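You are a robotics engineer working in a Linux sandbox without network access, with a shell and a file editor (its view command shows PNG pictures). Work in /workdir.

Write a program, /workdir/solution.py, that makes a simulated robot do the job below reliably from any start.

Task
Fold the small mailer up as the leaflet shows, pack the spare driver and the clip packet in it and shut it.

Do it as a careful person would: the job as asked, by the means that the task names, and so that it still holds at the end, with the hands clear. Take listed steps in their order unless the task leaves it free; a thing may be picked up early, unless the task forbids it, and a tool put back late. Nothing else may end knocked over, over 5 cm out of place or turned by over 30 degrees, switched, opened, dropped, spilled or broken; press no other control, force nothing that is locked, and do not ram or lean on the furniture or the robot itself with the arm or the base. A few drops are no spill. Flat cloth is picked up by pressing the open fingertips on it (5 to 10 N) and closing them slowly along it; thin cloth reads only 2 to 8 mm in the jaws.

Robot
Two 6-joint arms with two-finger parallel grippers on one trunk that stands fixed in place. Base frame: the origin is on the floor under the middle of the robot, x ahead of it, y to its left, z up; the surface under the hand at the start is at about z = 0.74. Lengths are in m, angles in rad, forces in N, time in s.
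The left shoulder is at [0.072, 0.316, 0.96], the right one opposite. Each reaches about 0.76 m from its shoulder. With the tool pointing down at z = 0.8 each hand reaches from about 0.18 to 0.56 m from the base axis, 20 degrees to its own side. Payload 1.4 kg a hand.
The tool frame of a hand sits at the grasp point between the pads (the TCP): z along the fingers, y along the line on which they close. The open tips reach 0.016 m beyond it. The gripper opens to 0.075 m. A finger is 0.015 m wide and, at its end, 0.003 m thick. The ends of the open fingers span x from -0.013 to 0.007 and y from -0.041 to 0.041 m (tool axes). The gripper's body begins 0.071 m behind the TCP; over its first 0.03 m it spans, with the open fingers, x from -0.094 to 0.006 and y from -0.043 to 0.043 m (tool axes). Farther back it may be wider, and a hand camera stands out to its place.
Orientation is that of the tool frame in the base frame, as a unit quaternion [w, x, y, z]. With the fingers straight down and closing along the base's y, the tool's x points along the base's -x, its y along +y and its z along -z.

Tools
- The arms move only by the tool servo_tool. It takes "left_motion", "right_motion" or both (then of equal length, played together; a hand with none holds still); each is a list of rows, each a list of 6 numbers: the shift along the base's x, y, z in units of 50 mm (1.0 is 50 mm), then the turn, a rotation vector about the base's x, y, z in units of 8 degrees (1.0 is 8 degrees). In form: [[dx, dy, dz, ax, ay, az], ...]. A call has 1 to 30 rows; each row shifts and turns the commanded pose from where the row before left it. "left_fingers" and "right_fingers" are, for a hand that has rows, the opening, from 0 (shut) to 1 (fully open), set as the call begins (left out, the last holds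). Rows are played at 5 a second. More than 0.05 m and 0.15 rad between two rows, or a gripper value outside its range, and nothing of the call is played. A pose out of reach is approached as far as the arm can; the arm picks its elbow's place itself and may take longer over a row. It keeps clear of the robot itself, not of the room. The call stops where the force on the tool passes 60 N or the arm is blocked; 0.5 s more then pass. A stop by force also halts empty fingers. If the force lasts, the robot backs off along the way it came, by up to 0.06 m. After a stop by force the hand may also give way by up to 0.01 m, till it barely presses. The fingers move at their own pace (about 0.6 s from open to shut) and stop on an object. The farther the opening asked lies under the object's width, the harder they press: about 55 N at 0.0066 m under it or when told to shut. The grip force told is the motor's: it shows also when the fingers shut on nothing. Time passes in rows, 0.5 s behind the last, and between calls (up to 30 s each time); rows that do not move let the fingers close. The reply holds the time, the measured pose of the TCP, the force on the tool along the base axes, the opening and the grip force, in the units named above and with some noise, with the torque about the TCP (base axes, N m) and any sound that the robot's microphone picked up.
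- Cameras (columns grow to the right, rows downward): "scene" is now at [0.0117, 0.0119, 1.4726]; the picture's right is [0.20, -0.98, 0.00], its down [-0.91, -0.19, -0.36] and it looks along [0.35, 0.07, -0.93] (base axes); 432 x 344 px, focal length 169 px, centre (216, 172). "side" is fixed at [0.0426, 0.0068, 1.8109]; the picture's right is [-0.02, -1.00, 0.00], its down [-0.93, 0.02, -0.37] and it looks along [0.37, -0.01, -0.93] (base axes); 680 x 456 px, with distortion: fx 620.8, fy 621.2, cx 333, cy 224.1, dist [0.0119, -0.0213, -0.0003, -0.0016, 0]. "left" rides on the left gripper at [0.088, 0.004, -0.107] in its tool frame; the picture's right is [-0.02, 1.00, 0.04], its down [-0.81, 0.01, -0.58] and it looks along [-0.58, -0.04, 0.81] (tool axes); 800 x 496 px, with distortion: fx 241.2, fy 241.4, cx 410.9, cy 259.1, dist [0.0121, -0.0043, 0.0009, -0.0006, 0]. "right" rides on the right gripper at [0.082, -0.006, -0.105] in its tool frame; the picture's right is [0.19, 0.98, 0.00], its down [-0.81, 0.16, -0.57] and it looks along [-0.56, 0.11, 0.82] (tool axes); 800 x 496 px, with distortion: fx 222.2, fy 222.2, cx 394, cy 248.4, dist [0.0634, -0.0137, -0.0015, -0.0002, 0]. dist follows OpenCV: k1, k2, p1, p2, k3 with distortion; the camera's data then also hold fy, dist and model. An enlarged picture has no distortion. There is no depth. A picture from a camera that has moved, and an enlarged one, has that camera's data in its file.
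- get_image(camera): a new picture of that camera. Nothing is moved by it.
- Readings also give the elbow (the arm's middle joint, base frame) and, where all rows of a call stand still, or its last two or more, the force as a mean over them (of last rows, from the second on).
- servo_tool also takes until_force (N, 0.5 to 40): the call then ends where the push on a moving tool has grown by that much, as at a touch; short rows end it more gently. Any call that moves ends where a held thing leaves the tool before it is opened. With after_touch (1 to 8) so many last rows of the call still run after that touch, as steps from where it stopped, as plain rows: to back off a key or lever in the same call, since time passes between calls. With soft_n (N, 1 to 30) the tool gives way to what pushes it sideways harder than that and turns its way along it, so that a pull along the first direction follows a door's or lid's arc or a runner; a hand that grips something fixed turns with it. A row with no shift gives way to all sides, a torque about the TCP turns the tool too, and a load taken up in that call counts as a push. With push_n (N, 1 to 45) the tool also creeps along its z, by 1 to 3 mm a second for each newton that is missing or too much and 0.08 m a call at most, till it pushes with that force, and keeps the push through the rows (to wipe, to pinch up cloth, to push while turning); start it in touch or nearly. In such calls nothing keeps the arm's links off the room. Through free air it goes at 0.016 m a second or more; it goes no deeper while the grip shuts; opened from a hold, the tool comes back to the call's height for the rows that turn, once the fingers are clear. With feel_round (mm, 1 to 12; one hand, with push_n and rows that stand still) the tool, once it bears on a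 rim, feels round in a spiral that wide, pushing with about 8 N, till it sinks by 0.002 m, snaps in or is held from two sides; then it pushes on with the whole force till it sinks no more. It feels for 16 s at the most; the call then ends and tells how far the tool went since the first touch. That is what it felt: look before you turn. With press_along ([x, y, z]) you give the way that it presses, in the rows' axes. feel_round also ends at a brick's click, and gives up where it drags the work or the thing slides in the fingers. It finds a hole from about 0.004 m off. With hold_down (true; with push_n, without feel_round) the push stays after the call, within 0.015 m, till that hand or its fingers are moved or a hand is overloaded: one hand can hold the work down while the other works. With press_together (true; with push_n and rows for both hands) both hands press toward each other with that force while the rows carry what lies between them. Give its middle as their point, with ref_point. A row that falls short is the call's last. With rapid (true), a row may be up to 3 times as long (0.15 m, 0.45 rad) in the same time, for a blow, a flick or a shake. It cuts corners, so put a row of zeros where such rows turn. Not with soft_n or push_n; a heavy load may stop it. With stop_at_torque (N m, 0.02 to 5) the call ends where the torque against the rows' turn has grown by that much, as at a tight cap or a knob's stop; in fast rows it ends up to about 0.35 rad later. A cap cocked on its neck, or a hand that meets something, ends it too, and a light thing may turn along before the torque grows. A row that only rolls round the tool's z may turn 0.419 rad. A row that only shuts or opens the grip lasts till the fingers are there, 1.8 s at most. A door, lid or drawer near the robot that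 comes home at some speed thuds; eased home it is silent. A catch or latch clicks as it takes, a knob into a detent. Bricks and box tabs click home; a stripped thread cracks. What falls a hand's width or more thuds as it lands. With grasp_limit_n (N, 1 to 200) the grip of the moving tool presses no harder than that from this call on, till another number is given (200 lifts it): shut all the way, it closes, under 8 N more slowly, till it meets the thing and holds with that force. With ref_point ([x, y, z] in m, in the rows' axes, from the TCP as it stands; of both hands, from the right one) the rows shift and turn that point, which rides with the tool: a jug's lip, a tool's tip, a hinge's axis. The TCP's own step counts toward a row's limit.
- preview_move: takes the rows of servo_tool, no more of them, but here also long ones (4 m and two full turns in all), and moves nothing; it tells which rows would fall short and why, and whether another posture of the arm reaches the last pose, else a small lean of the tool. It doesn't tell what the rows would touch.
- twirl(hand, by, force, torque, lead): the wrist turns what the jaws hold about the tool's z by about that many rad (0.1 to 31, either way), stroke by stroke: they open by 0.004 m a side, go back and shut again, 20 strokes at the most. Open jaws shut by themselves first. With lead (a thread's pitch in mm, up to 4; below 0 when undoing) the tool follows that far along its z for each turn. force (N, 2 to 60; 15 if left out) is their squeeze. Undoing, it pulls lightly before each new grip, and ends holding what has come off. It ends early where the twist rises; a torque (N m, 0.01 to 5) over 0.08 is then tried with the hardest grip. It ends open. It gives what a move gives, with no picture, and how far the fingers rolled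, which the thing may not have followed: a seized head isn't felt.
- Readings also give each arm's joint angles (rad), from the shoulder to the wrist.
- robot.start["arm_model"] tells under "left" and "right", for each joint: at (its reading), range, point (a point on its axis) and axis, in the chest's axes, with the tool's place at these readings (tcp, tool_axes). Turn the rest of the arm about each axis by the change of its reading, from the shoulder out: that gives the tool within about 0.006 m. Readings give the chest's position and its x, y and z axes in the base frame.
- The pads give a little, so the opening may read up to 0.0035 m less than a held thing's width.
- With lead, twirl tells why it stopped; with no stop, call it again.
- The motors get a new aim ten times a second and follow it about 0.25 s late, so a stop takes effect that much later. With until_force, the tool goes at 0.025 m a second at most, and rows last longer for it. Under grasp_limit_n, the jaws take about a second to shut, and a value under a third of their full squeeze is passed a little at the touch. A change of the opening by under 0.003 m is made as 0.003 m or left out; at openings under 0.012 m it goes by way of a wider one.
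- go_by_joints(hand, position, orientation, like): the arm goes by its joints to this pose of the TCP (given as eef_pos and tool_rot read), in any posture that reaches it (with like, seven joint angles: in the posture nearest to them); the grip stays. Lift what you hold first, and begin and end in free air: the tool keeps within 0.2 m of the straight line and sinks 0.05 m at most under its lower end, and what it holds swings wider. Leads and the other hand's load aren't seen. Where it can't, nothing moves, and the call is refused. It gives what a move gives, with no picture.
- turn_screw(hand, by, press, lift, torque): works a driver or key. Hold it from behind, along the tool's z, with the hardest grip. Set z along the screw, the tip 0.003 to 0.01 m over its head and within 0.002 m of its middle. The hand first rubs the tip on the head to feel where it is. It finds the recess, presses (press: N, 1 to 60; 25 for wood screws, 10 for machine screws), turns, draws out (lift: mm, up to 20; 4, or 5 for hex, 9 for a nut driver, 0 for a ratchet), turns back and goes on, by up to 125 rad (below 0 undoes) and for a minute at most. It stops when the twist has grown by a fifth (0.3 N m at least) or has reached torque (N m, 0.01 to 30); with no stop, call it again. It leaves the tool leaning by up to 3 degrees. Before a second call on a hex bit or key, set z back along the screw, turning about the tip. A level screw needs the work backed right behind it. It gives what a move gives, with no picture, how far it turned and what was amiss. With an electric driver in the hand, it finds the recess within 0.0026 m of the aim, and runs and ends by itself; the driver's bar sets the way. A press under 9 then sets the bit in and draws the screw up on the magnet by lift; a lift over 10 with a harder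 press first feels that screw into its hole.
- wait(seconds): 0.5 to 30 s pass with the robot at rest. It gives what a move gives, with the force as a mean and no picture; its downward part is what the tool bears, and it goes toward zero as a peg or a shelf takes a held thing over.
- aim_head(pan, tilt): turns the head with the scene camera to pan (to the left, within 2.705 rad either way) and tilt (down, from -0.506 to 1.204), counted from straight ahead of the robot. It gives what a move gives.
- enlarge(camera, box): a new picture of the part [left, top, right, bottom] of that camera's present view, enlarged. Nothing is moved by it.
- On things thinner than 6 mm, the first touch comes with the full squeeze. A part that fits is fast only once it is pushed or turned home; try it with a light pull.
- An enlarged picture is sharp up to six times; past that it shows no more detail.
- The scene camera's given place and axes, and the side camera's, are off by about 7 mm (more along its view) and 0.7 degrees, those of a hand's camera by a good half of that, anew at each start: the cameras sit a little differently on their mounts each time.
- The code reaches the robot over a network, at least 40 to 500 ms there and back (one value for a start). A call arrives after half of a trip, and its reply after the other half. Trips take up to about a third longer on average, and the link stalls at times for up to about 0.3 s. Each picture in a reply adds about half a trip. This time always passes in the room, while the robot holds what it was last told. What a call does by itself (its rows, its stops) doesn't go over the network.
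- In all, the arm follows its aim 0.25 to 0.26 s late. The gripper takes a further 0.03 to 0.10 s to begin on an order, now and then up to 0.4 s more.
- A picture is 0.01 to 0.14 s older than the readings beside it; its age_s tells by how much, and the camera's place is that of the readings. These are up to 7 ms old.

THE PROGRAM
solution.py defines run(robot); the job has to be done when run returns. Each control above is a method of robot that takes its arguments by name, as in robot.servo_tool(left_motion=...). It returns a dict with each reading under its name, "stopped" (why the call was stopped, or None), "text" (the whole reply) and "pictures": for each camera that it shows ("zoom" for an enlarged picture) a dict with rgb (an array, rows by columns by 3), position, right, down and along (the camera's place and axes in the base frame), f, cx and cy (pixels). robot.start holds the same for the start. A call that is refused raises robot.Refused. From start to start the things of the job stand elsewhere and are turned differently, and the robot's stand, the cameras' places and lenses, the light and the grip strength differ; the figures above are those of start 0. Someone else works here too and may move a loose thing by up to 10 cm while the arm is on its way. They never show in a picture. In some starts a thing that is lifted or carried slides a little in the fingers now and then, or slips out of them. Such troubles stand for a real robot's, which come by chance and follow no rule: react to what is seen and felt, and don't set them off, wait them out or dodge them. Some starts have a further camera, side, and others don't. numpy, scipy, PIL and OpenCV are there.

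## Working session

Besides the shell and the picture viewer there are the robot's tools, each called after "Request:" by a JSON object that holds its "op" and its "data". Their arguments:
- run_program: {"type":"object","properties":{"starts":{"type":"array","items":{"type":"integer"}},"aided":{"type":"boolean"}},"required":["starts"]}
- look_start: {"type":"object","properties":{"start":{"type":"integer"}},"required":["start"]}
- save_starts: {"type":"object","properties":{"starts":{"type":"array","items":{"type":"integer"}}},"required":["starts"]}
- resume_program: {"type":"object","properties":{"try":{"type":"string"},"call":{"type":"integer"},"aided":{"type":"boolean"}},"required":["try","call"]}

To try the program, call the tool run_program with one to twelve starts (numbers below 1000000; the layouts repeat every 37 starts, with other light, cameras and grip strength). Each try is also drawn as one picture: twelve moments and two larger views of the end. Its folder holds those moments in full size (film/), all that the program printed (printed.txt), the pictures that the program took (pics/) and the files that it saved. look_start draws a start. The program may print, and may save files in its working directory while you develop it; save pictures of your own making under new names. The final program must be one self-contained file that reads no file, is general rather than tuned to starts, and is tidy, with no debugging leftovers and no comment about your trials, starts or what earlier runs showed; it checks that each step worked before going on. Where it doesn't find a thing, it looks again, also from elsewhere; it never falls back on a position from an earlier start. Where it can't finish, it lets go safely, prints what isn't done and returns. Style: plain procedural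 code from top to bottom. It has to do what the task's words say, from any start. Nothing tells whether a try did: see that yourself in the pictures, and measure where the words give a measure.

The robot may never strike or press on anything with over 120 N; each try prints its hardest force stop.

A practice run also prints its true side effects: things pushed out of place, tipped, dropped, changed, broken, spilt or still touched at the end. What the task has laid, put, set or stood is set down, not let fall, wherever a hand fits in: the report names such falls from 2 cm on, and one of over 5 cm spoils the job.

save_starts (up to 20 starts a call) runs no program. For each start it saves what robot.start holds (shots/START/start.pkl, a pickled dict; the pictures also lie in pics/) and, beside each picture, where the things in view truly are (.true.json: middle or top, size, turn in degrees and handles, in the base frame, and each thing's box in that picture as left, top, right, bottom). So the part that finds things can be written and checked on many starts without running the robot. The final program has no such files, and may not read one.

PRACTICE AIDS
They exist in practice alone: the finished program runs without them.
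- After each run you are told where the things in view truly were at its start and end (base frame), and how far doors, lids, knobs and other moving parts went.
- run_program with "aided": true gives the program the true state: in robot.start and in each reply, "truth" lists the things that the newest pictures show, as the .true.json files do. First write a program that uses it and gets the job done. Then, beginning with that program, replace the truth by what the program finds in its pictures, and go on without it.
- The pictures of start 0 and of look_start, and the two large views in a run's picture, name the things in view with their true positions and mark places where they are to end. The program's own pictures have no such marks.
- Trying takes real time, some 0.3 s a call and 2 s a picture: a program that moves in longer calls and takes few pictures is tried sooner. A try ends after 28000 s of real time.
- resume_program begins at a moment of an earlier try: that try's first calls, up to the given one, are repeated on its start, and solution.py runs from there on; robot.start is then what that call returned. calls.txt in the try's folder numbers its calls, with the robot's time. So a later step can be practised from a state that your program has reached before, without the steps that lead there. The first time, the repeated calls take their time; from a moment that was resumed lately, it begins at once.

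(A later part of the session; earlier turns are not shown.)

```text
start 214: the program ran to its end; ended at 1224 s after 620 calls; force stops 0; side effects: none; picture: runs/099_start214/film.png
truly, at the start (base frame, m): small mailer middle [0.477, -0.031, 0.745], turned -97.0 degrees; spare driver middle [0.568, -0.335, 0.752], turned 127.0 degrees; small mailer inside top [0.481, -0.031, 0.746], turned -97.0 degrees; clip packet middle [0.356, 0.294, 0.751], turned -99.0 degrees; small mailer left front ear middle [0.412, 0.086, 0.745], turned to -0.0 degrees (shut 90.0, open 0.0); small mailer front wall middle [0.397, -0.021, 0.745], turned to 0.0 degrees (shut 90.0, open 0.0); small mailer left outer wall middle [0.492, 0.086, 0.745], turned to -0.0 degrees (shut 90.0, open 0.0); small mailer left wall top middle [0.496, 0.118, 0.745], turned to -0.0 degrees (shut 90.0, open 0.0); small mailer left inner wall middle [0.5, 0.149, 0.745], turned to -0.0 degrees (shut 90.0, open 0.0); small mailer right front ear middle [0.385, -0.127, 0.745], turned to -0.0 degrees (shut 90.0, open 0.0); small mailer left back ear middle [0.569, 0.066, 0.745], turned to 0.0 degrees (shut 90.0, open 0.0); small mailer back wall middle [0.557, -0.041, 0.745], turned to -0.0 degrees (shut 90.0, open 0.0); small mailer right outer wall middle [0.462, -0.147, 0.745], turned to -0.0 degrees (shut 90.0, open 0.0); small mailer right wall top middle [0.458, -0.18, 0.745], turned to -0.0 degrees (shut 90.0, open 0.0); small mailer right back ear middle [0.542, -0.147, 0.745], turned to 0.0 degrees (shut 90.0, open 0.0); small mailer left lid wing middle [0.648, 0.046, 0.745], turned to 0.0 degrees (shut 90.0, open 0.0)
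truly, at the end (base frame, m): small mailer middle [0.409, -0.004, 0.745], turned -91.0 degrees; spare driver middle [0.425, 0.0, 0.755], turned 92.0 degrees; small mailer inside top [0.413, -0.004, 0.746], turned -91.0 degrees; clip packet middle [0.424, -0.005, 0.773], turned 90.0 degrees; small mailer right wall top middle [0.408, -0.089, 0.803], turned to 88.4 degrees (shut 90.0, open 0.0); small mailer left wall top middle [0.41, 0.081, 0.803], turned to 88.7 degrees (shut 90.0, open 0.0); small mailer right front ear middle [0.379, -0.089, 0.772], turned to 89.4 degrees (shut 90.0, open 0.0); small mailer left front ear middle [0.381, 0.081, 0.772], turned to 89.4 degrees (shut 90.0, open 0.0); small mailer right outer wall middle [0.408, -0.093, 0.774], turned to 89.5 degrees (shut 90.0, open 0.0); small mailer left outer wall middle [0.41, 0.085, 0.774], turned to 89.5 degrees (shut 90.0, open 0.0); small mailer right inner wall middle [0.408, -0.085, 0.775], turned to 90.9 degrees (shut 90.0, open 0.0); small mailer left inner wall middle [0.41, 0.077, 0.775], turned to 90.6 degrees (shut 90.0, open 0.0); small mailer left lid wing middle [0.411, 0.073, 0.779], turned to 89.0 degrees (shut 90.0, open 0.0); small mailer right lid wing middle [0.41, -0.08, 0.779], turned to 93.8 degrees (shut 90.0, open 0.0); small mailer right back ear middle [0.437, -0.089, 0.772], turned to 89.5 degrees (shut 90.0, open 0.0); small mailer left back ear middle [0.439, 0.081, 0.772], turned to 89.5 degrees (shut 90.0, open 0.0)
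truly, parts that move: small mailer left front ear turns from 90 (shut) to 0 (open) degrees: -0 at the start, -51.2 to 158 on the way, 89.4 at the end; small mailer front wall turns from 90 (shut) to 0 (open) degrees: 0 at the start, 0 to 154.6 on the way, 89.3 at the end; small mailer left outer wall turns from 90 (shut) to 0 (open) degrees: -0 at the start, -0.1 to 90.5 on the way, 89.5 at the end; small mailer left wall top turns from 90 (shut) to 0 (open) degrees: -0 at the start, -0 to 99.1 on the way, 88.7 at the end; small mailer left inner wall turns from 90 (shut) to 0 (open) degrees: -0 at the start, -0.1 to 111.2 on the way, 90.6 at the end; small mailer right front ear turns from 90 (shut) to 0 (open) degrees: -0 at the start, -57.5 to 157.4 on the way, 89.4 at the end; small mailer left back ear turns from 90 (shut) to 0 (open) degrees: 0 at the start, -32.9 to 148.4 on the way, 89.5 at the end; small mailer back wall turns from 90 (shut) to 0 (open) degrees: -0 at the start, -0 to 150.3 on the way, 91.2 at the end

start 221: the program ran to its end; ended at 1227 s after 622 calls; force stops 0; side effects: none; picture: runs/099_start221/film.png
truly, at the start (base frame, m): small mailer middle [0.525, 0.038, 0.743], turned 127.0 degrees; spare driver middle [0.521, 0.315, 0.75], turned -170.0 degrees; small mailer inside top [0.521, 0.036, 0.745], turned 127.0 degrees; clip packet middle [0.635, -0.21, 0.75], turned 171.0 degrees; small mailer right back ear middle [0.397, 0.076, 0.743], turned to 0.0 degrees (shut 90.0, open 0.0); small mailer right inner wall middle [0.415, 0.183, 0.743], turned to 0.0 degrees (shut 90.0, open 0.0); small mailer right lid wing middle [0.338, 0.02, 0.743], turned to 0.0 degrees (shut 90.0, open 0.0); small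 mailer right wall top middle [0.434, 0.158, 0.743], turned to -0.0 degrees (shut 90.0, open 0.0); small mailer right outer wall middle [0.454, 0.132, 0.743], turned to -0.0 degrees (shut 90.0, open 0.0); small mailer back wall middle [0.46, -0.01, 0.743], turned to -0.0 degrees (shut 90.0, open 0.0); small mailer lid middle [0.398, -0.058, 0.743], turned to -0.0 degrees (shut 90.0, open 0.0); small mailer right front ear middle [0.523, 0.172, 0.743], turned to -0.0 degrees (shut 90.0, open 0.0); small mailer tuck flap middle [0.338, -0.103, 0.743], turned to -0.0 degrees (shut 90.0, open 0.0); small mailer front wall middle [0.589, 0.087, 0.743], turned to 0.0 degrees (shut 90.0, open 0.0); small mailer left lid wing middle [0.457, -0.136, 0.743], turned to 0.0 degrees (shut 90.0, open 0.0); small mailer left back ear middle [0.527, -0.095, 0.743], turned to 0.0 degrees (shut 90.0, open 0.0)
truly, at the end (base frame, m): small mailer middle [0.459, 0.005, 0.743], turned -93.0 degrees; spare driver middle [0.473, 0.003, 0.753], turned 87.0 degrees; small mailer inside top [0.463, 0.005, 0.745], turned -93.0 degrees; clip packet middle [0.471, 0.005, 0.77], turned -92.0 degrees; small mailer right wall top middle [0.455, -0.08, 0.801], turned to 91.6 degrees (shut 90.0, open 0.0); small mailer left wall top middle [0.463, 0.09, 0.802], turned to 88.6 degrees (shut 90.0, open 0.0); small mailer left front ear middle [0.434, 0.092, 0.771], turned to 89.4 degrees (shut 90.0, open 0.0); small mailer right front ear middle [0.425, -0.078, 0.771], turned to 89.4 degrees (shut 90.0, open 0.0); small mailer right outer wall middle [0.455, -0.083, 0.773], turned to 89.5 degrees (shut 90.0, open 0.0); small mailer left outer wall middle [0.464, 0.094, 0.773], turned to 89.5 degrees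 (shut 90.0, open 0.0); small mailer right inner wall middle [0.455, -0.076, 0.773], turned to 87.7 degrees (shut 90.0, open 0.0); small mailer left inner wall middle [0.463, 0.087, 0.774], turned to 90.7 degrees (shut 90.0, open 0.0); small mailer right lid wing middle [0.456, -0.071, 0.778], turned to 91.8 degrees (shut 90.0, open 0.0); small mailer left lid wing middle [0.464, 0.082, 0.778], turned to 89.0 degrees (shut 90.0, open 0.0); small mailer right back ear middle [0.483, -0.081, 0.771], turned to 89.5 degrees (shut 90.0, open 0.0); small mailer left back ear middle [0.492, 0.089, 0.771], turned to 89.5 degrees (shut 90.0, open 0.0)
truly, parts that move: small mailer right back ear turns from 90 (shut) to 0 (open) degrees: 0 at the start, -31.6 to 149.5 on the way, 89.5 at the end; small mailer right inner wall turns from 90 (shut) to 0 (open) degrees: 0 at the start, -0.4 to 107.5 on the way, 87.7 at the end; small mailer right lid wing turns from 90 (shut) to 0 (open) degrees: 0 at the start, -0.8 to 172 on the way, 91.8 at the end; small mailer right wall top turns from 90 (shut) to 0 (open) degrees: -0 at the start, -0 to 99 on the way, 91.6 at the end; small mailer right outer wall turns from 90 (shut) to 0 (open) degrees: -0 at the start, -1.5 to 90.4 on the way, 89.5 at the end; small mailer back wall turns from 90 (shut) to 0 (open) degrees: -0 at the start, -0 to 150 on the way, 91.2 at the end; small mailer lid turns from 90 (shut) to 0 (open) degrees: -0 at the start, -1.3 to 91.5 on the way, 91.5 at the end; small mailer right front ear turns from 90 (shut) to 0 (open) degrees: -0 at the start, -57.9 to 153.9 on the way, 89.4 at the end

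start 228: the program ran to its end; ended at 1496 s after 667 calls; force stops 0; side effects: none; picture: runs/099_start228/film.png
truly, at the start (base frame, m): small mailer middle [0.466, 0.007, 0.746], turned -107.0 degrees; spare driver middle [0.401, -0.362, 0.754], turned 126.0 degrees; small mailer inside top [0.47, 0.006, 0.748], turned -107.0 degrees; clip packet middle [0.589, 0.258, 0.753], turned -145.0 degrees; small mailer right front ear middle [0.359, -0.073, 0.746], turned to -0.0 degrees (shut 90.0, open 0.0); small mailer right inner wall middle [0.414, -0.167, 0.746], turned to -0.0 degrees (shut 90.0, open 0.0); small mailer right wall top middle [0.423, -0.137, 0.746], turned to -0.0 degrees (shut 90.0, open 0.0); small mailer right outer wall middle [0.432, -0.106, 0.746], turned to -0.0 degrees (shut 90.0, open 0.0); small mailer front wall middle [0.389, 0.03, 0.746], turned to 0.0 degrees (shut 90.0, open 0.0); small mailer right back ear middle [0.511, -0.119, 0.746], turned to 0.0 degrees (shut 90.0, open 0.0); small mailer back wall middle [0.543, -0.017, 0.746], turned to -0.0 degrees (shut 90.0, open 0.0); small mailer right lid wing middle [0.591, -0.133, 0.746], turned to 0.0 degrees (shut 90.0, open 0.0); small mailer left front ear middle [0.422, 0.132, 0.746], turned to -0.0 degrees (shut 90.0, open 0.0); small mailer left outer wall middle [0.5, 0.119, 0.746], turned to -0.0 degrees (shut 90.0, open 0.0); small mailer lid middle [0.619, -0.039, 0.746], turned to -0.0 degrees (shut 90.0, open 0.0); small mailer left back ear middle [0.573, 0.087, 0.746], turned to 0.0 degrees (shut 90.0, open 0.0)
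truly, at the end (base frame, m): small mailer middle [0.411, 0.006, 0.746], turned -92.0 degrees; spare driver middle [0.422, 0.011, 0.757], turned -91.0 degrees; small mailer inside top [0.415, 0.006, 0.748], turned -92.0 degrees; clip packet middle [0.421, 0.003, 0.775], turned 89.0 degrees; small mailer left wall top middle [0.414, 0.091, 0.805], turned to 81.6 degrees (shut 90.0, open 0.0); small mailer left front ear middle [0.384, 0.092, 0.774], turned to 89.4 degrees (shut 90.0, open 0.0); small mailer right wall top middle [0.409, -0.079, 0.805], turned to 80.5 degrees (shut 90.0, open 0.0); small mailer left outer wall middle [0.414, 0.094, 0.775], turned to 89.6 degrees (shut 90.0, open 0.0); small mailer left inner wall middle [0.414, 0.087, 0.777], turned to 97.6 degrees (shut 90.0, open 0.0); small mailer right front ear middle [0.379, -0.078, 0.774], turned to 89.4 degrees (shut 90.0, open 0.0); small mailer left lid wing middle [0.414, 0.083, 0.781], turned to 89.0 degrees (shut 90.0, open 0.0); small mailer right outer wall middle [0.409, -0.083, 0.775], turned to 89.6 degrees (shut 90.0, open 0.0); small mailer right inner wall middle [0.409, -0.076, 0.777], turned to 98.6 degrees (shut 90.0, open 0.0); small mailer left back ear middle [0.442, 0.09, 0.773], turned to 89.5 degrees (shut 90.0, open 0.0); small mailer right lid wing middle [0.41, -0.072, 0.781], turned to 89.0 degrees (shut 90.0, open 0.0); small mailer right back ear middle [0.437, -0.08, 0.773], turned to 89.5 degrees (shut 90.0, open 0.0)
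truly, parts that move: small mailer right front ear turns from 90 (shut) to 0 (open) degrees: -0 at the start, -56.2 to 151.9 on the way, 89.4 at the end; small mailer right inner wall turns from 90 (shut) to 0 (open) degrees: -0 at the start, -0.3 to 111.2 on the way, 98.6 at the end; small mailer right wall top turns from 90 (shut) to 0 (open) degrees: -0 at the start, -0.6 to 98.9 on the way, 80.5 at the end; small mailer right outer wall turns from 90 (shut) to 0 (open) degrees: -0 at the start, -0.1 to 90.4 on the way, 89.6 at the end; small mailer front wall turns from 90 (shut) to 0 (open) degrees: 0 at the start, 0 to 154.1 on the way, 89.2 at the end; small mailer right back ear turns from 90 (shut) to 0 (open) degrees: 0 at the start, -35.2 to 157.3 on the way, 89.5 at the end; small mailer back wall turns from 90 (shut) to 0 (open) degrees: -0 at the start, -0 to 150.7 on the way, 91.2 at the end; small mailer right lid wing turns from 90 (shut) to 0 (open) degrees: 0 at the start, -1.5 to 172 on the way, 89 at the end

start 229: the program ran to its end; ended at 1313 s after 665 calls; force stops 0; side effects: none; picture: runs/099_start229/film.png
truly, at the start (base frame, m): small mailer middle [0.49, -0.122, 0.75], turned -44.0 degrees; spare driver middle [0.542, 0.173, 0.758], turned 103.0 degrees; small mailer inside top [0.493, -0.119, 0.751], turned -44.0 degrees; clip packet middle [0.635, -0.465, 0.757], turned 70.0 degrees; small mailer right front ear middle [0.512, -0.253, 0.75], turned to -0.0 degrees (shut 90.0, open 0.0); small mailer front wall middle [0.434, -0.179, 0.75], turned to 0.0 degrees (shut 90.0, open 0.0)
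truly, at the end (base frame, m): small mailer middle [0.445, 0.003, 0.75], turned -89.0 degrees; spare driver middle [0.461, -0.003, 0.761], turned -90.0 degrees; small mailer inside top [0.449, 0.003, 0.751], turned -89.0 degrees; clip packet middle [0.461, 0.003, 0.778], turned 91.0 degrees; small mailer left wall top middle [0.444, 0.088, 0.808], turned to 80.7 degrees (shut 90.0, open 0.0); small mailer right wall top middle [0.446, -0.082, 0.808], turned to 81.9 degrees (shut 90.0, open 0.0); small mailer left front ear middle [0.415, 0.087, 0.778], turned to 89.5 degrees (shut 90.0, open 0.0); small mailer right front ear middle [0.417, -0.083, 0.778], turned to 89.4 degrees (shut 90.0, open 0.0); small mailer left outer wall middle [0.444, 0.091, 0.779], turned to 89.6 degrees (shut 90.0, open 0.0); small mailer right outer wall middle [0.446, -0.086, 0.779], turned to 89.6 degrees (shut 90.0, open 0.0); small mailer left inner wall middle [0.444, 0.084, 0.781], turned to 98.5 degrees (shut 90.0, open 0.0); small mailer left lid wing middle [0.445, 0.08, 0.784], turned to 89.0 degrees (shut 90.0, open 0.0); small mailer right inner wall middle [0.446, -0.079, 0.781], turned to 97.3 degrees (shut 90.0, open 0.0); small mailer right lid wing middle [0.447, -0.074, 0.784], turned to 91.6 degrees (shut 90.0, open 0.0); small mailer left back ear middle [0.472, 0.088, 0.777], turned to 89.5 degrees (shut 90.0, open 0.0); small mailer right back ear middle [0.474, -0.082, 0.777], turned to 89.5 degrees (shut 90.0, open 0.0)
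truly, parts that move: small mailer right front ear turns from 90 (shut) to 0 (open) degrees: -0 at the start, -53.4 to 153.8 on the way, 89.4 at the end; small mailer front wall turns from 90 (shut) to 0 (open) degrees: 0 at the start, 0 to 154.3 on the way, 89.2 at the end; small mailer left front ear turns from 90 (shut) to 0 (open) degrees: -0 at the start, -56.7 to 157.3 on the way, 89.5 at the end; small mailer right outer wall turns from 90 (shut) to 0 (open) degrees: -0 at the start, -0.1 to 90.4 on the way, 89.6 at the end; small mailer right wall top turns from 90 (shut) to 0 (open) degrees: -0 at the start, -0.1 to 98.4 on the way, 81.9 at the end; small mailer right inner wall turns from 90 (shut) to 0 (open) degrees: -0 at the start, -0.4 to 109 on the way, 97.3 at the end; small mailer left outer wall turns from 90 (shut) to 0 (open) degrees: -0 at the start, -0.2 to 90.4 on the way, 89.6 at the end; small mailer left wall top turns from 90 (shut) to 0 (open) degrees: -0 at the start, -0 to 98.9 on the way, 80.7 at the end

start 230: the program ran to its end; ended at 1228 s after 607 calls; force stops 0; side effects: none; picture: runs/099_start230/film.png
truly, at the start (base frame, m): small mailer middle [0.478, -0.088, 0.734], turned -138.0 degrees; spare driver middle [0.463, 0.114, 0.742], turned 4.0 degrees; small mailer inside top [0.481, -0.091, 0.736], turned -138.0 degrees; clip packet middle [0.426, -0.367, 0.741], turned 9.0 degrees; small mailer right inner wall middle [0.343, -0.209, 0.734], turned to -0.0 degrees (shut 90.0, open 0.0); small mailer right back ear middle [0.451, -0.219, 0.734], turned to 0.0 degrees (shut 90.0, open 0.0); small mailer right wall top middle [0.366, -0.188, 0.734], turned to -0.0 degrees (shut 90.0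, open 0.0); small mailer right lid wing middle [0.511, -0.273, 0.734], turned to 0.0 degrees (shut 90.0, open 0.0); small mailer right outer wall middle [0.391, -0.166, 0.734], turned to -0.0 degrees (shut 90.0, open 0.0); small mailer right front ear middle [0.345, -0.101, 0.734], turned to -0.0 degrees (shut 90.0, open 0.0); small mailer back wall middle [0.532, -0.149, 0.734], turned to -0.0 degrees (shut 90.0, open 0.0); small mailer lid middle [0.584, -0.207, 0.734], turned to -0.0 degrees (shut 90.0, open 0.0); small mailer tuck flap middle [0.634, -0.264, 0.734], turned to -0.0 degrees (shut 90.0, open 0.0); small mailer front wall middle [0.425, -0.028, 0.734], turned to 0.0 degrees (shut 90.0, open 0.0); small mailer left lid wing middle [0.658, -0.142, 0.734], turned to 0.0 degrees (shut 90.0, open 0.0); small mailer left back ear middle [0.611, -0.076, 0.734], turned to 0.0 degrees (shut 90.0, open 0.0)
truly, at the end (base frame, m): small mailer middle [0.414, -0.003, 0.734], turned -89.0 degrees; spare driver middle [0.431, -0.006, 0.745], turned -89.0 degrees; small mailer inside top [0.418, -0.003, 0.736], turned -89.0 degrees; clip packet middle [0.427, -0.003, 0.763], turned 92.0 degrees; small mailer right wall top middle [0.415, -0.088, 0.792], turned to 89.4 degrees (shut 90.0, open 0.0); small mailer left wall top middle [0.414, 0.082, 0.792], turned to 91.7 degrees (shut 90.0, open 0.0); small mailer right front ear middle [0.386, -0.089, 0.762], turned to 89.4 degrees (shut 90.0, open 0.0); small mailer right outer wall middle [0.415, -0.092, 0.763], turned to 89.5 degrees (shut 90.0, open 0.0); small mailer left front ear middle [0.384, 0.082, 0.762], turned to 89.4 degrees (shut 90.0, open 0.0); small mailer right inner wall middle [0.415, -0.085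, 0.764], turned to 89.9 degrees (shut 90.0, open 0.0); small mailer left outer wall middle [0.414, 0.085, 0.763], turned to 89.5 degrees (shut 90.0, open 0.0); small mailer right lid wing middle [0.416, -0.081, 0.769], turned to 89.0 degrees (shut 90.0, open 0.0); small mailer left inner wall middle [0.414, 0.078, 0.764], turned to 87.6 degrees (shut 90.0, open 0.0); small mailer right back ear middle [0.444, -0.088, 0.761], turned to 89.5 degrees (shut 90.0, open 0.0); small mailer left lid wing middle [0.415, 0.074, 0.769], turned to 88.9 degrees (shut 90.0, open 0.0); small mailer left back ear middle [0.442, 0.082, 0.761], turned to 89.5 degrees (shut 90.0, open 0.0)
truly, parts that move: small mailer right inner wall turns from 90 (shut) to 0 (open) degrees: -0 at the start, -0.1 to 110.2 on the way, 89.9 at the end; small mailer right back ear turns from 90 (shut) to 0 (open) degrees: 0 at the start, -29.3 to 150 on the way, 89.5 at the end; small mailer right wall top turns from 90 (shut) to 0 (open) degrees: -0 at the start, -0 to 98.9 on the way, 89.4 at the end; small mailer right lid wing turns from 90 (shut) to 0 (open) degrees: 0 at the start, -0.4 to 172 on the way, 89 at the end; small mailer right outer wall turns from 90 (shut) to 0 (open) degrees: -0 at the start, -0.7 to 90.5 on the way, 89.5 at the end; small mailer right front ear turns from 90 (shut) to 0 (open) degrees: -0 at the start, -57.2 to 154.6 on the way, 89.4 at the end; small mailer back wall turns from 90 (shut) to 0 (open) degrees: -0 at the start, -0 to 149.4 on the way, 91.2 at the end; small mailer lid turns from 90 (shut) to 0 (open) degrees: -0 at the start, -1.3 to 91.5 on the way, 91.5 at the end

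start 232: the program ran to its end; ended at 1173 s after 571 calls; force stops 0; side effects: none; picture: runs/099_start232/film.png
truly, at the start (base frame, m): small mailer middle [0.472, 0.005, 0.75], turned -173.0 degrees; spare driver middle [0.275, -0.428, 0.757], turned -165.0 degrees; small mailer inside top [0.472, 0.001, 0.752], turned -173.0 degrees; clip packet middle [0.412, 0.313, 0.757], turned -170.0 degrees; small mailer right lid wing middle [0.395, -0.166, 0.75], turned to 0.0 degrees (shut 90.0, open 0.0); small mailer right front ear middle [0.355, 0.07, 0.75], turned to -0.0 degrees (shut 90.0, open 0.0); small mailer right back ear middle [0.375, -0.087, 0.75], turned to 0.0 degrees (shut 90.0, open 0.0); small mailer right wall top middle [0.323, -0.014, 0.75], turned to -0.0 degrees (shut 90.0, open 0.0); small mailer right outer wall middle [0.355, -0.01, 0.75], turned to -0.0 degrees (shut 90.0, open 0.0); small mailer right inner wall middle [0.292, -0.018, 0.75], turned to -0.0 degrees (shut 90.0, open 0.0); small mailer lid middle [0.492, -0.153, 0.75], turned to -0.0 degrees (shut 90.0, open 0.0); small mailer front wall middle [0.462, 0.085, 0.75], turned to 0.0 degrees (shut 90.0, open 0.0); small mailer tuck flap middle [0.502, -0.227, 0.75], turned to -0.0 degrees (shut 90.0, open 0.0); small mailer back wall middle [0.482, -0.075, 0.75], turned to -0.0 degrees (shut 90.0, open 0.0); small mailer left lid wing middle [0.59, -0.141, 0.75], turned to 0.0 degrees (shut 90.0, open 0.0); small mailer left front ear middle [0.568, 0.097, 0.75], turned to -0.0 degrees (shut 90.0, open 0.0)
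truly, at the end (base frame, m): small mailer middle [0.408, 0.0, 0.75], turned -90.0 degrees; spare driver middle [0.428, 0.004, 0.76], turned -92.0 degrees; small mailer inside top [0.412, 0.0, 0.752], turned -90.0 degrees; clip packet middle [0.423, -0.002, 0.777], turned 90.0 degrees; small mailer left wall top middle [0.408, 0.085, 0.809], turned to 83.8 degrees (shut 90.0, open 0.0); small mailer right wall top middle [0.408, -0.085, 0.809], turned to 82.1 degrees (shut 90.0, open 0.0); small mailer left front ear middle [0.378, 0.085, 0.778], turned to 89.4 degrees (shut 90.0, open 0.0); small mailer right front ear middle [0.378, -0.085, 0.778], turned to 89.4 degrees (shut 90.0, open 0.0); small mailer left outer wall middle [0.408, 0.088, 0.78], turned to 89.5 degrees (shut 90.0, open 0.0); small mailer right outer wall middle [0.408, -0.089, 0.78], turned to 89.6 degrees (shut 90.0, open 0.0); small mailer left inner wall middle [0.408, 0.081, 0.781], turned to 95.5 degrees (shut 90.0, open 0.0); small mailer right inner wall middle [0.408, -0.082, 0.781], turned to 97.1 degrees (shut 90.0, open 0.0); small mailer left lid wing middle [0.409, 0.077, 0.785], turned to 89.0 degrees (shut 90.0, open 0.0); small mailer right lid wing middle [0.409, -0.078, 0.785], turned to 89.0 degrees (shut 90.0, open 0.0); small mailer left back ear middle [0.436, 0.085, 0.778], turned to 89.5 degrees (shut 90.0, open 0.0); small mailer right back ear middle [0.436, -0.085, 0.778], turned to 89.5 degrees (shut 90.0, open 0.0)
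truly, parts that move: small mailer right lid wing turns from 90 (shut) to 0 (open) degrees: 0 at the start, -1.1 to 172 on the way, 89 at the end; small mailer right front ear turns from 90 (shut) to 0 (open) degrees: -0 at the start, -55.1 to 153.6 on the way, 89.4 at the end; small mailer right back ear turns from 90 (shut) to 0 (open) degrees: 0 at the start, -70.4 to 147.2 on the way, 89.5 at the end; small mailer right wall top turns from 90 (shut) to 0 (open) degrees: -0 at the start, -0 to 98.6 on the way, 82.1 at the end; small mailer right outer wall turns from 90 (shut) to 0 (open) degrees: -0 at the start, -0.1 to 90.5 on the way, 89.6 at the end; small mailer right inner wall turns from 90 (shut) to 0 (open) degrees: -0 at the start, -0.1 to 112.6 on the way, 97.1 at the end; small mailer lid turns from 90 (shut) to 0 (open) degrees: -0 at the start, -8.9 to 91.4 on the way, 91.4 at the end; small mailer front wall turns from 90 (shut) to 0 (open) degrees: 0 at the start, 0 to 153.8 on the way, 89.2 at the end

start 233: the program ran to its end; ended at 1199 s after 601 calls; force stops 0; side effects: none; picture: runs/099_start233/film.png
truly, at the start (base frame, m): small mailer middle [0.394, -0.047, 0.742], turned -161.0 degrees; spare driver middle [0.296, 0.189, 0.751], turned 77.0 degrees; small mailer inside top [0.395, -0.051, 0.744], turned -161.0 degrees; clip packet middle [0.537, -0.315, 0.749], turned 159.0 degrees; small mailer front wall middle [0.368, 0.029, 0.742], turned to 0.0 degrees (shut 90.0, open 0.0); small mailer right front ear middle [0.267, -0.007, 0.742], turned to -0.0 degrees (shut 90.0, open 0.0); small mailer left front ear middle [0.47, 0.062, 0.742], turned to -0.0 degrees (shut 90.0, open 0.0); small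 mailer right outer wall middle [0.283, -0.085, 0.742], turned to -0.0 degrees (shut 90.0, open 0.0); small mailer left outer wall middle [0.505, -0.009, 0.742], turned to -0.0 degrees (shut 90.0, open 0.0); small mailer right wall top middle [0.252, -0.096, 0.742], turned to -0.0 degrees (shut 90.0, open 0.0); small mailer left wall top middle [0.536, 0.001, 0.742], turned to -0.0 degrees (shut 90.0, open 0.0); small mailer right inner wall middle [0.222, -0.106, 0.742], turned to -0.0 degrees (shut 90.0, open 0.0); small mailer back wall middle [0.42, -0.124, 0.742], turned to -0.0 degrees (shut 90.0, open 0.0); small mailer left inner wall middle [0.566, 0.011, 0.742], turned to -0.0 degrees (shut 90.0, open 0.0); small mailer right back ear middle [0.318, -0.157, 0.742], turned to 0.0 degrees (shut 90.0, open 0.0); small mailer left back ear middle [0.521, -0.088, 0.742], turned to 0.0 degrees (shut 90.0, open 0.0)
truly, at the end (base frame, m): small mailer middle [0.422, -0.002, 0.742], turned -90.0 degrees; spare driver middle [0.444, -0.011, 0.754], turned -91.0 degrees; small mailer inside top [0.426, -0.002, 0.744], turned -90.0 degrees; clip packet middle [0.436, 0.001, 0.771], turned 90.0 degrees; small mailer right wall top middle [0.422, -0.087, 0.801], turned to 83.0 degrees (shut 90.0, open 0.0); small mailer left wall top middle [0.421, 0.083, 0.801], turned to 81.2 degrees (shut 90.0, open 0.0); small mailer right front ear middle [0.393, -0.087, 0.77], turned to 89.4 degrees (shut 90.0, open 0.0); small mailer right outer wall middle [0.422, -0.091, 0.772], turned to 89.6 degrees (shut 90.0, open 0.0); small mailer left front ear middle [0.392, 0.083, 0.77], turned to 89.4 degrees (shut 90.0, open 0.0); small mailer left outer wall middle [0.421, 0.086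, 0.772], turned to 89.6 degrees (shut 90.0, open 0.0); small mailer right inner wall middle [0.422, -0.084, 0.773], turned to 96.3 degrees (shut 90.0, open 0.0); small mailer right lid wing middle [0.423, -0.079, 0.777], turned to 90.2 degrees (shut 90.0, open 0.0); small mailer left inner wall middle [0.421, 0.079, 0.773], turned to 98.0 degrees (shut 90.0, open 0.0); small mailer left lid wing middle [0.422, 0.075, 0.777], turned to 89.0 degrees (shut 90.0, open 0.0); small mailer right back ear middle [0.451, -0.087, 0.77], turned to 89.5 degrees (shut 90.0, open 0.0); small mailer left back ear middle [0.45, 0.083, 0.77], turned to 89.5 degrees (shut 90.0, open 0.0)
truly, parts that move: small mailer front wall turns from 90 (shut) to 0 (open) degrees: 0 at the start, 0 to 154.2 on the way, 89.1 at the end; small mailer right front ear turns from 90 (shut) to 0 (open) degrees: -0 at the start, -56.4 to 150.7 on the way, 89.4 at the end; small mailer left front ear turns from 90 (shut) to 0 (open) degrees: -0 at the start, -51.8 to 154.7 on the way, 89.4 at the end; small mailer right outer wall turns from 90 (shut) to 0 (open) degrees: -0 at the start, -0.1 to 90.5 on the way, 89.6 at the end; small mailer left outer wall turns from 90 (shut) to 0 (open) degrees: -0 at the start, -0.1 to 90.5 on the way, 89.6 at the end; small mailer right wall top turns from 90 (shut) to 0 (open) degrees: -0 at the start, -0 to 97.6 on the way, 83 at the end; small mailer left wall top turns from 90 (shut) to 0 (open) degrees: -0 at the start, -0 to 99.2 on the way, 81.2 at the end; small mailer right inner wall turns from 90 (shut) to 0 (open) degrees: -0 at the start, -0.1 to 111.9 on the way, 96.3 at the end

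start 235: the program ran to its end; ended at 1327 s after 663 calls; force stops 0; side effects: none; picture: runs/099_start235/film.png
truly, at the start (base frame, m): small mailer middle [0.436, -0.203, 0.743], turned -32.0 degrees; spare driver middle [0.572, 0.225, 0.75], turned -55.0 degrees; small mailer inside top [0.438, -0.199, 0.745], turned -32.0 degrees; clip packet middle [0.344, -0.399, 0.75], turned 53.0 degrees; small mailer left front ear middle [0.303, -0.214, 0.743], turned to -0.0 degrees (shut 90.0, open 0.0); small mailer front wall middle [0.394, -0.271, 0.743], turned to 0.0 degrees (shut 90.0, open 0.0); small mailer left outer wall middle [0.336, -0.141, 0.743], turned to -0.0 degrees (shut 90.0, open 0.0); small mailer left wall top middle [0.309, -0.124, 0.743], turned to -0.0 degrees (shut 90.0, open 0.0); small mailer left inner wall middle [0.282, -0.108, 0.743], turned to -0.0 degrees (shut 90.0, open 0.0); small mailer right front ear middle [0.486, -0.326, 0.743], turned to -0.0 degrees (shut 90.0, open 0.0); small mailer left back ear middle [0.386, -0.079, 0.743], turned to 0.0 degrees (shut 90.0, open 0.0); small mailer back wall middle [0.479, -0.134, 0.743], turned to -0.0 degrees (shut 90.0, open 0.0); small mailer right outer wall middle [0.536, -0.264, 0.743], turned to -0.0 degrees (shut 90.0, open 0.0); small mailer right wall top middle [0.564, -0.281, 0.743], turned to -0.0 degrees (shut 90.0, open 0.0); small mailer right back ear middle [0.569, -0.192, 0.743], turned to 0.0 degrees (shut 90.0, open 0.0); small mailer left lid wing middle [0.437, -0.015, 0.743], turned to 0.0 degrees (shut 90.0, open 0.0)
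truly, at the end (base frame, m): small mailer middle [0.421, 0.007, 0.743], turned -90.0 degrees; spare driver middle [0.436, 0.003, 0.753], turned 88.0 degrees; small mailer inside top [0.425, 0.007, 0.745], turned -90.0 degrees; clip packet middle [0.434, 0.012, 0.771], turned 89.0 degrees; small mailer left wall top middle [0.421, 0.093, 0.802], turned to 81.0 degrees (shut 90.0, open 0.0); small mailer left front ear middle [0.392, 0.092, 0.771], turned to 89.4 degrees (shut 90.0, open 0.0); small mailer right wall top middle [0.421, -0.078, 0.802], turned to 81.6 degrees (shut 90.0, open 0.0); small mailer left outer wall middle [0.421, 0.096, 0.773], turned to 89.6 degrees (shut 90.0, open 0.0); small mailer left inner wall middle [0.421, 0.089, 0.774], turned to 98.2 degrees (shut 90.0, open 0.0); small mailer right front ear middle [0.391, -0.078, 0.771], turned to 89.4 degrees (shut 90.0, open 0.0); small mailer left lid wing middle [0.422, 0.085, 0.778], turned to 89.0 degrees (shut 90.0, open 0.0); small mailer right outer wall middle [0.421, -0.081, 0.773], turned to 89.6 degrees (shut 90.0, open 0.0); small mailer left back ear middle [0.449, 0.092, 0.77], turned to 89.5 degrees (shut 90.0, open 0.0); small mailer right inner wall middle [0.421, -0.074, 0.774], turned to 97.6 degrees (shut 90.0, open 0.0); small mailer right lid wing middle [0.422, -0.07, 0.778], turned to 89.0 degrees (shut 90.0, open 0.0); small mailer right back ear middle [0.449, -0.078, 0.77], turned to 89.5 degrees (shut 90.0, open 0.0)
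truly, parts that move: small mailer left front ear turns from 90 (shut) to 0 (open) degrees: -0 at the start, -54.8 to 152 on the way, 89.4 at the end; small mailer front wall turns from 90 (shut) to 0 (open) degrees: 0 at the start, 0 to 153.7 on the way, 89.1 at the end; small mailer left outer wall turns from 90 (shut) to 0 (open) degrees: -0 at the start, -0.1 to 90.4 on the way, 89.6 at the end; small mailer left wall top turns from 90 (shut) to 0 (open) degrees: -0 at the start, -0 to 99.1 on the way, 81 at the end; small mailer left inner wall turns from 90 (shut) to 0 (open) degrees: -0 at the start, -0 to 109.1 on the way, 98.2 at the end; small mailer right front ear turns from 90 (shut) to 0 (open) degrees: -0 at the start, -51 to 156.6 on the way, 89.4 at the end; small mailer left back ear turns from 90 (shut) to 0 (open) degrees: 0 at the start, -67.8 to 147.8 on the way, 89.5 at the end; small mailer back wall turns from 90 (shut) to 0 (open) degrees: -0 at the start, -0 to 159.2 on the way, 91.3 at the end

start 236: the program ran to its end; ended at 1175 s after 570 calls; force stops 0; side effects: none; picture: runs/099_start236/film.png
truly, at the start (base frame, m): small mailer middle [0.47, -0.174, 0.742], turned 15.0 degrees; spare driver middle [0.607, 0.267, 0.75], turned -141.0 degrees; small mailer inside top [0.469, -0.17, 0.743], turned 15.0 degrees; clip packet middle [0.373, -0.358, 0.748], turned -50.0 degrees; small mailer left front ear middle [0.387, -0.278, 0.742], turned to -0.0 degrees (shut 90.0, open 0.0); small mailer left wall top middle [0.325, -0.212, 0.742], turned to -0.0 degrees (shut 90.0, open 0.0); small mailer left outer wall middle [0.357, -0.204, 0.742], turned to -0.0 degrees (shut 90.0, open 0.0); small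 mailer left inner wall middle [0.295, -0.22, 0.742], turned to -0.0 degrees (shut 90.0, open 0.0); small mailer left back ear middle [0.346, -0.125, 0.742], turned to 0.0 degrees (shut 90.0, open 0.0); small mailer front wall middle [0.491, -0.252, 0.742], turned to 0.0 degrees (shut 90.0, open 0.0); small mailer back wall middle [0.45, -0.096, 0.742], turned to -0.0 degrees (shut 90.0, open 0.0); small mailer left lid wing middle [0.335, -0.044, 0.742], turned to 0.0 degrees (shut 90.0, open 0.0); small mailer right front ear middle [0.594, -0.223, 0.742], turned to -0.0 degrees (shut 90.0, open 0.0); small mailer lid middle [0.43, -0.02, 0.742], turned to -0.0 degrees (shut 90.0, open 0.0); small mailer right outer wall middle [0.584, -0.144, 0.742], turned to -0.0 degrees (shut 90.0, open 0.0); small mailer right back ear middle [0.554, -0.07, 0.742], turned to 0.0 degrees (shut 90.0, open 0.0)
truly, at the end (base frame, m): small mailer middle [0.43, 0.001, 0.742], turned -90.0 degrees; spare driver middle [0.445, -0.005, 0.753], turned 88.0 degrees; small mailer inside top [0.434, 0.001, 0.743], turned -90.0 degrees; clip packet middle [0.443, 0.006, 0.769], turned 89.0 degrees; small mailer left wall top middle [0.43, 0.086, 0.8], turned to 83.9 degrees (shut 90.0, open 0.0); small mailer right wall top middle [0.429, -0.084, 0.8], turned to 85.5 degrees (shut 90.0, open 0.0); small mailer left front ear middle [0.401, 0.086, 0.77], turned to 89.4 degrees (shut 90.0, open 0.0); small mailer right front ear middle [0.4, -0.084, 0.77], turned to 89.4 degrees (shut 90.0, open 0.0); small mailer left outer wall middle [0.43, 0.089, 0.771], turned to 89.5 degrees (shut 90.0, open 0.0); small mailer right outer wall middle [0.429, -0.088, 0.771], turned to 89.5 degrees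 (shut 90.0, open 0.0); small mailer left inner wall middle [0.43, 0.082, 0.772], turned to 95.4 degrees (shut 90.0, open 0.0); small mailer left lid wing middle [0.431, 0.078, 0.776], turned to 89.0 degrees (shut 90.0, open 0.0); small mailer right inner wall middle [0.429, -0.081, 0.772], turned to 93.7 degrees (shut 90.0, open 0.0); small mailer right lid wing middle [0.43, -0.077, 0.776], turned to 89.0 degrees (shut 90.0, open 0.0); small mailer left back ear middle [0.459, 0.086, 0.769], turned to 89.5 degrees (shut 90.0, open 0.0); small mailer right back ear middle [0.458, -0.084, 0.769], turned to 89.5 degrees (shut 90.0, open 0.0)
truly, parts that move: small mailer left front ear turns from 90 (shut) to 0 (open) degrees: -0 at the start, -55.6 to 155.6 on the way, 89.4 at the end; small mailer left wall top turns from 90 (shut) to 0 (open) degrees: -0 at the start, -0 to 98.8 on the way, 83.9 at the end; small mailer left outer wall turns from 90 (shut) to 0 (open) degrees: -0 at the start, -0.2 to 90.4 on the way, 89.5 at the end; small mailer left inner wall turns from 90 (shut) to 0 (open) degrees: -0 at the start, -0 to 110.6 on the way, 95.4 at the end; small mailer left back ear turns from 90 (shut) to 0 (open) degrees: 0 at the start, -68.3 to 147.5 on the way, 89.5 at the end; small mailer front wall turns from 90 (shut) to 0 (open) degrees: 0 at the start, 0 to 154 on the way, 89.2 at the end; small mailer back wall turns from 90 (shut) to 0 (open) degrees: -0 at the start, -0 to 160 on the way, 91.2 at the end; small mailer left lid wing turns from 90 (shut) to 0 (open) degrees: 0 at the start, -5 to 172 on the way, 89 at the end
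```

```bash
cd /workdir; dev/b.sh 99 210 212 213 214 221 228 229 230 232 233 235 236 | cut -c1-900
```

```text
bash: dev/b.sh: Permission denied
```

```bash
cd /workdir; bash dev/b.sh 99 210 212 213 214 221 228 229 230 232 233 235 236 | cut -c1-900; grep -c click runs/099_start*/log.txt | tr '\n' ' '
```

```text
[210] 2 strokes; e382,-0.23|600 tuck_in moved(-0 -6 -0) lid=92 tuck=88 # end 600 t=1315 real 1305 cpu 105
[212] 3 strokes; e278,0.10|CUT 463 <lambda> the jaws are empty|CUT 485 <lambda> the jaws are empty|654 tuck_in moved(-2 -6 -1) lid=92 tuck=88 Lwing=90 # end 654 t=1328 real 1307 cpu 107
[213] 3 strokes; e238,0.16|383 lock_side+12 the right forearm leant on something, up to 6 N|CUT 479 <lambda> the jaws are empty|626 tuck_in lid=92 tuck=88 # end 626 t=1228 real 1237 cpu 108
[214] 4 strokes; e268,-0.05|620 tuck_in moved(-0 -6 -1) lid=92 tuck=88 Rwing=89/94 # end 620 t=1224 real 1211 cpu 108
[221] 3 strokes; e370,-0.05|CUT 59 <lambda> a finger has come down on the clip packet|622 tuck_in moved(-3 -6 -1) lid=92 tuck=88 # end 622 t=1227 real 1239 cpu 109
[228] 4 strokes; e262,0.15|AGAIN(216 start_front_wall back=75)|AGAIN(320 fold_ears front=85 back=69 Lfe=91 Lbe=75)|AGAIN(355 fold_ears Rfe=91 Rbe=75)|AGAIN(551 fold_tuck moved(-4 -8 2) tuck=26)|667 tuck_in moved(-4 -9 -2) lid=92 tuck=88 Rwing=91 # end 667 t=1496 real 1510 cpu 124
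[229] 4 strokes; e356,0.03|AGAIN(352 fold_ears back=74 Rfe=89 Rbe=77)|415 lock_side+4 the right forearm leant on something, up to 4 N|CUT 518 <lambda> the jaws are empty|665 tuck_in lid=92 tuck=88 Lwing=91 Rwing=88/92 # end 665 t=1313 real 1276 cpu 111
[230] 3 strokes; e314,0.19|CUT 460 <lambda> the jaws are empty|607 tuck_in moved(1 -8 -0) lid=92 tuck=88 Lwing=90 # end 607 t=1228 real 1216 cpu 109
[232] 2 strokes; e230,0.09|571 tuck_in moved(0 -5 -0) lid=92 tuck=88 Lwing=90 # end 571 t=1173 real 1193 cpu 105
[233] 2 strokes; e212,-0.07|601 tuck_in lid=92 tuck=88 Lwing=90 # end 601 t=1199 real 1208 cpu 107
[235] 3 strokes; e256,0.26|AGAIN(200 start_front_wall front=5/7 back=80 Rbe=-29/-36)|AGAIN(324 fold_ears back=74 Lfe=95/89 Rfe=91 Rbe=77)|408 regrip_side flip |AGAIN(430 regrip_side Lfe=93/89 Rwing=0/7)|430 regrip_side flip 1|663 tuck_in lid=92 tuck=88 # end 663 t=1327 real 1364 cpu 126
[236] 2 strokes; e348,0.13|570 tuck_in lid=92 tuck=88 Lwing=90 # end 570 t=1174 real 1157 cpu 105
runs/099_start210/log.txt:2 runs/099_start212/log.txt:2 runs/099_start213/log.txt:2 runs/099_start214/log.txt:2 runs/099_start221/log.txt:2 runs/099_start228/log.txt:2 runs/099_start229/log.txt:2 runs/099_start230/log.txt:2 runs/099_start232/log.txt:2 runs/099_start233/log.txt:2 runs/099_start235/log.txt:2 runs/099_start236/log.txt:2 
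```

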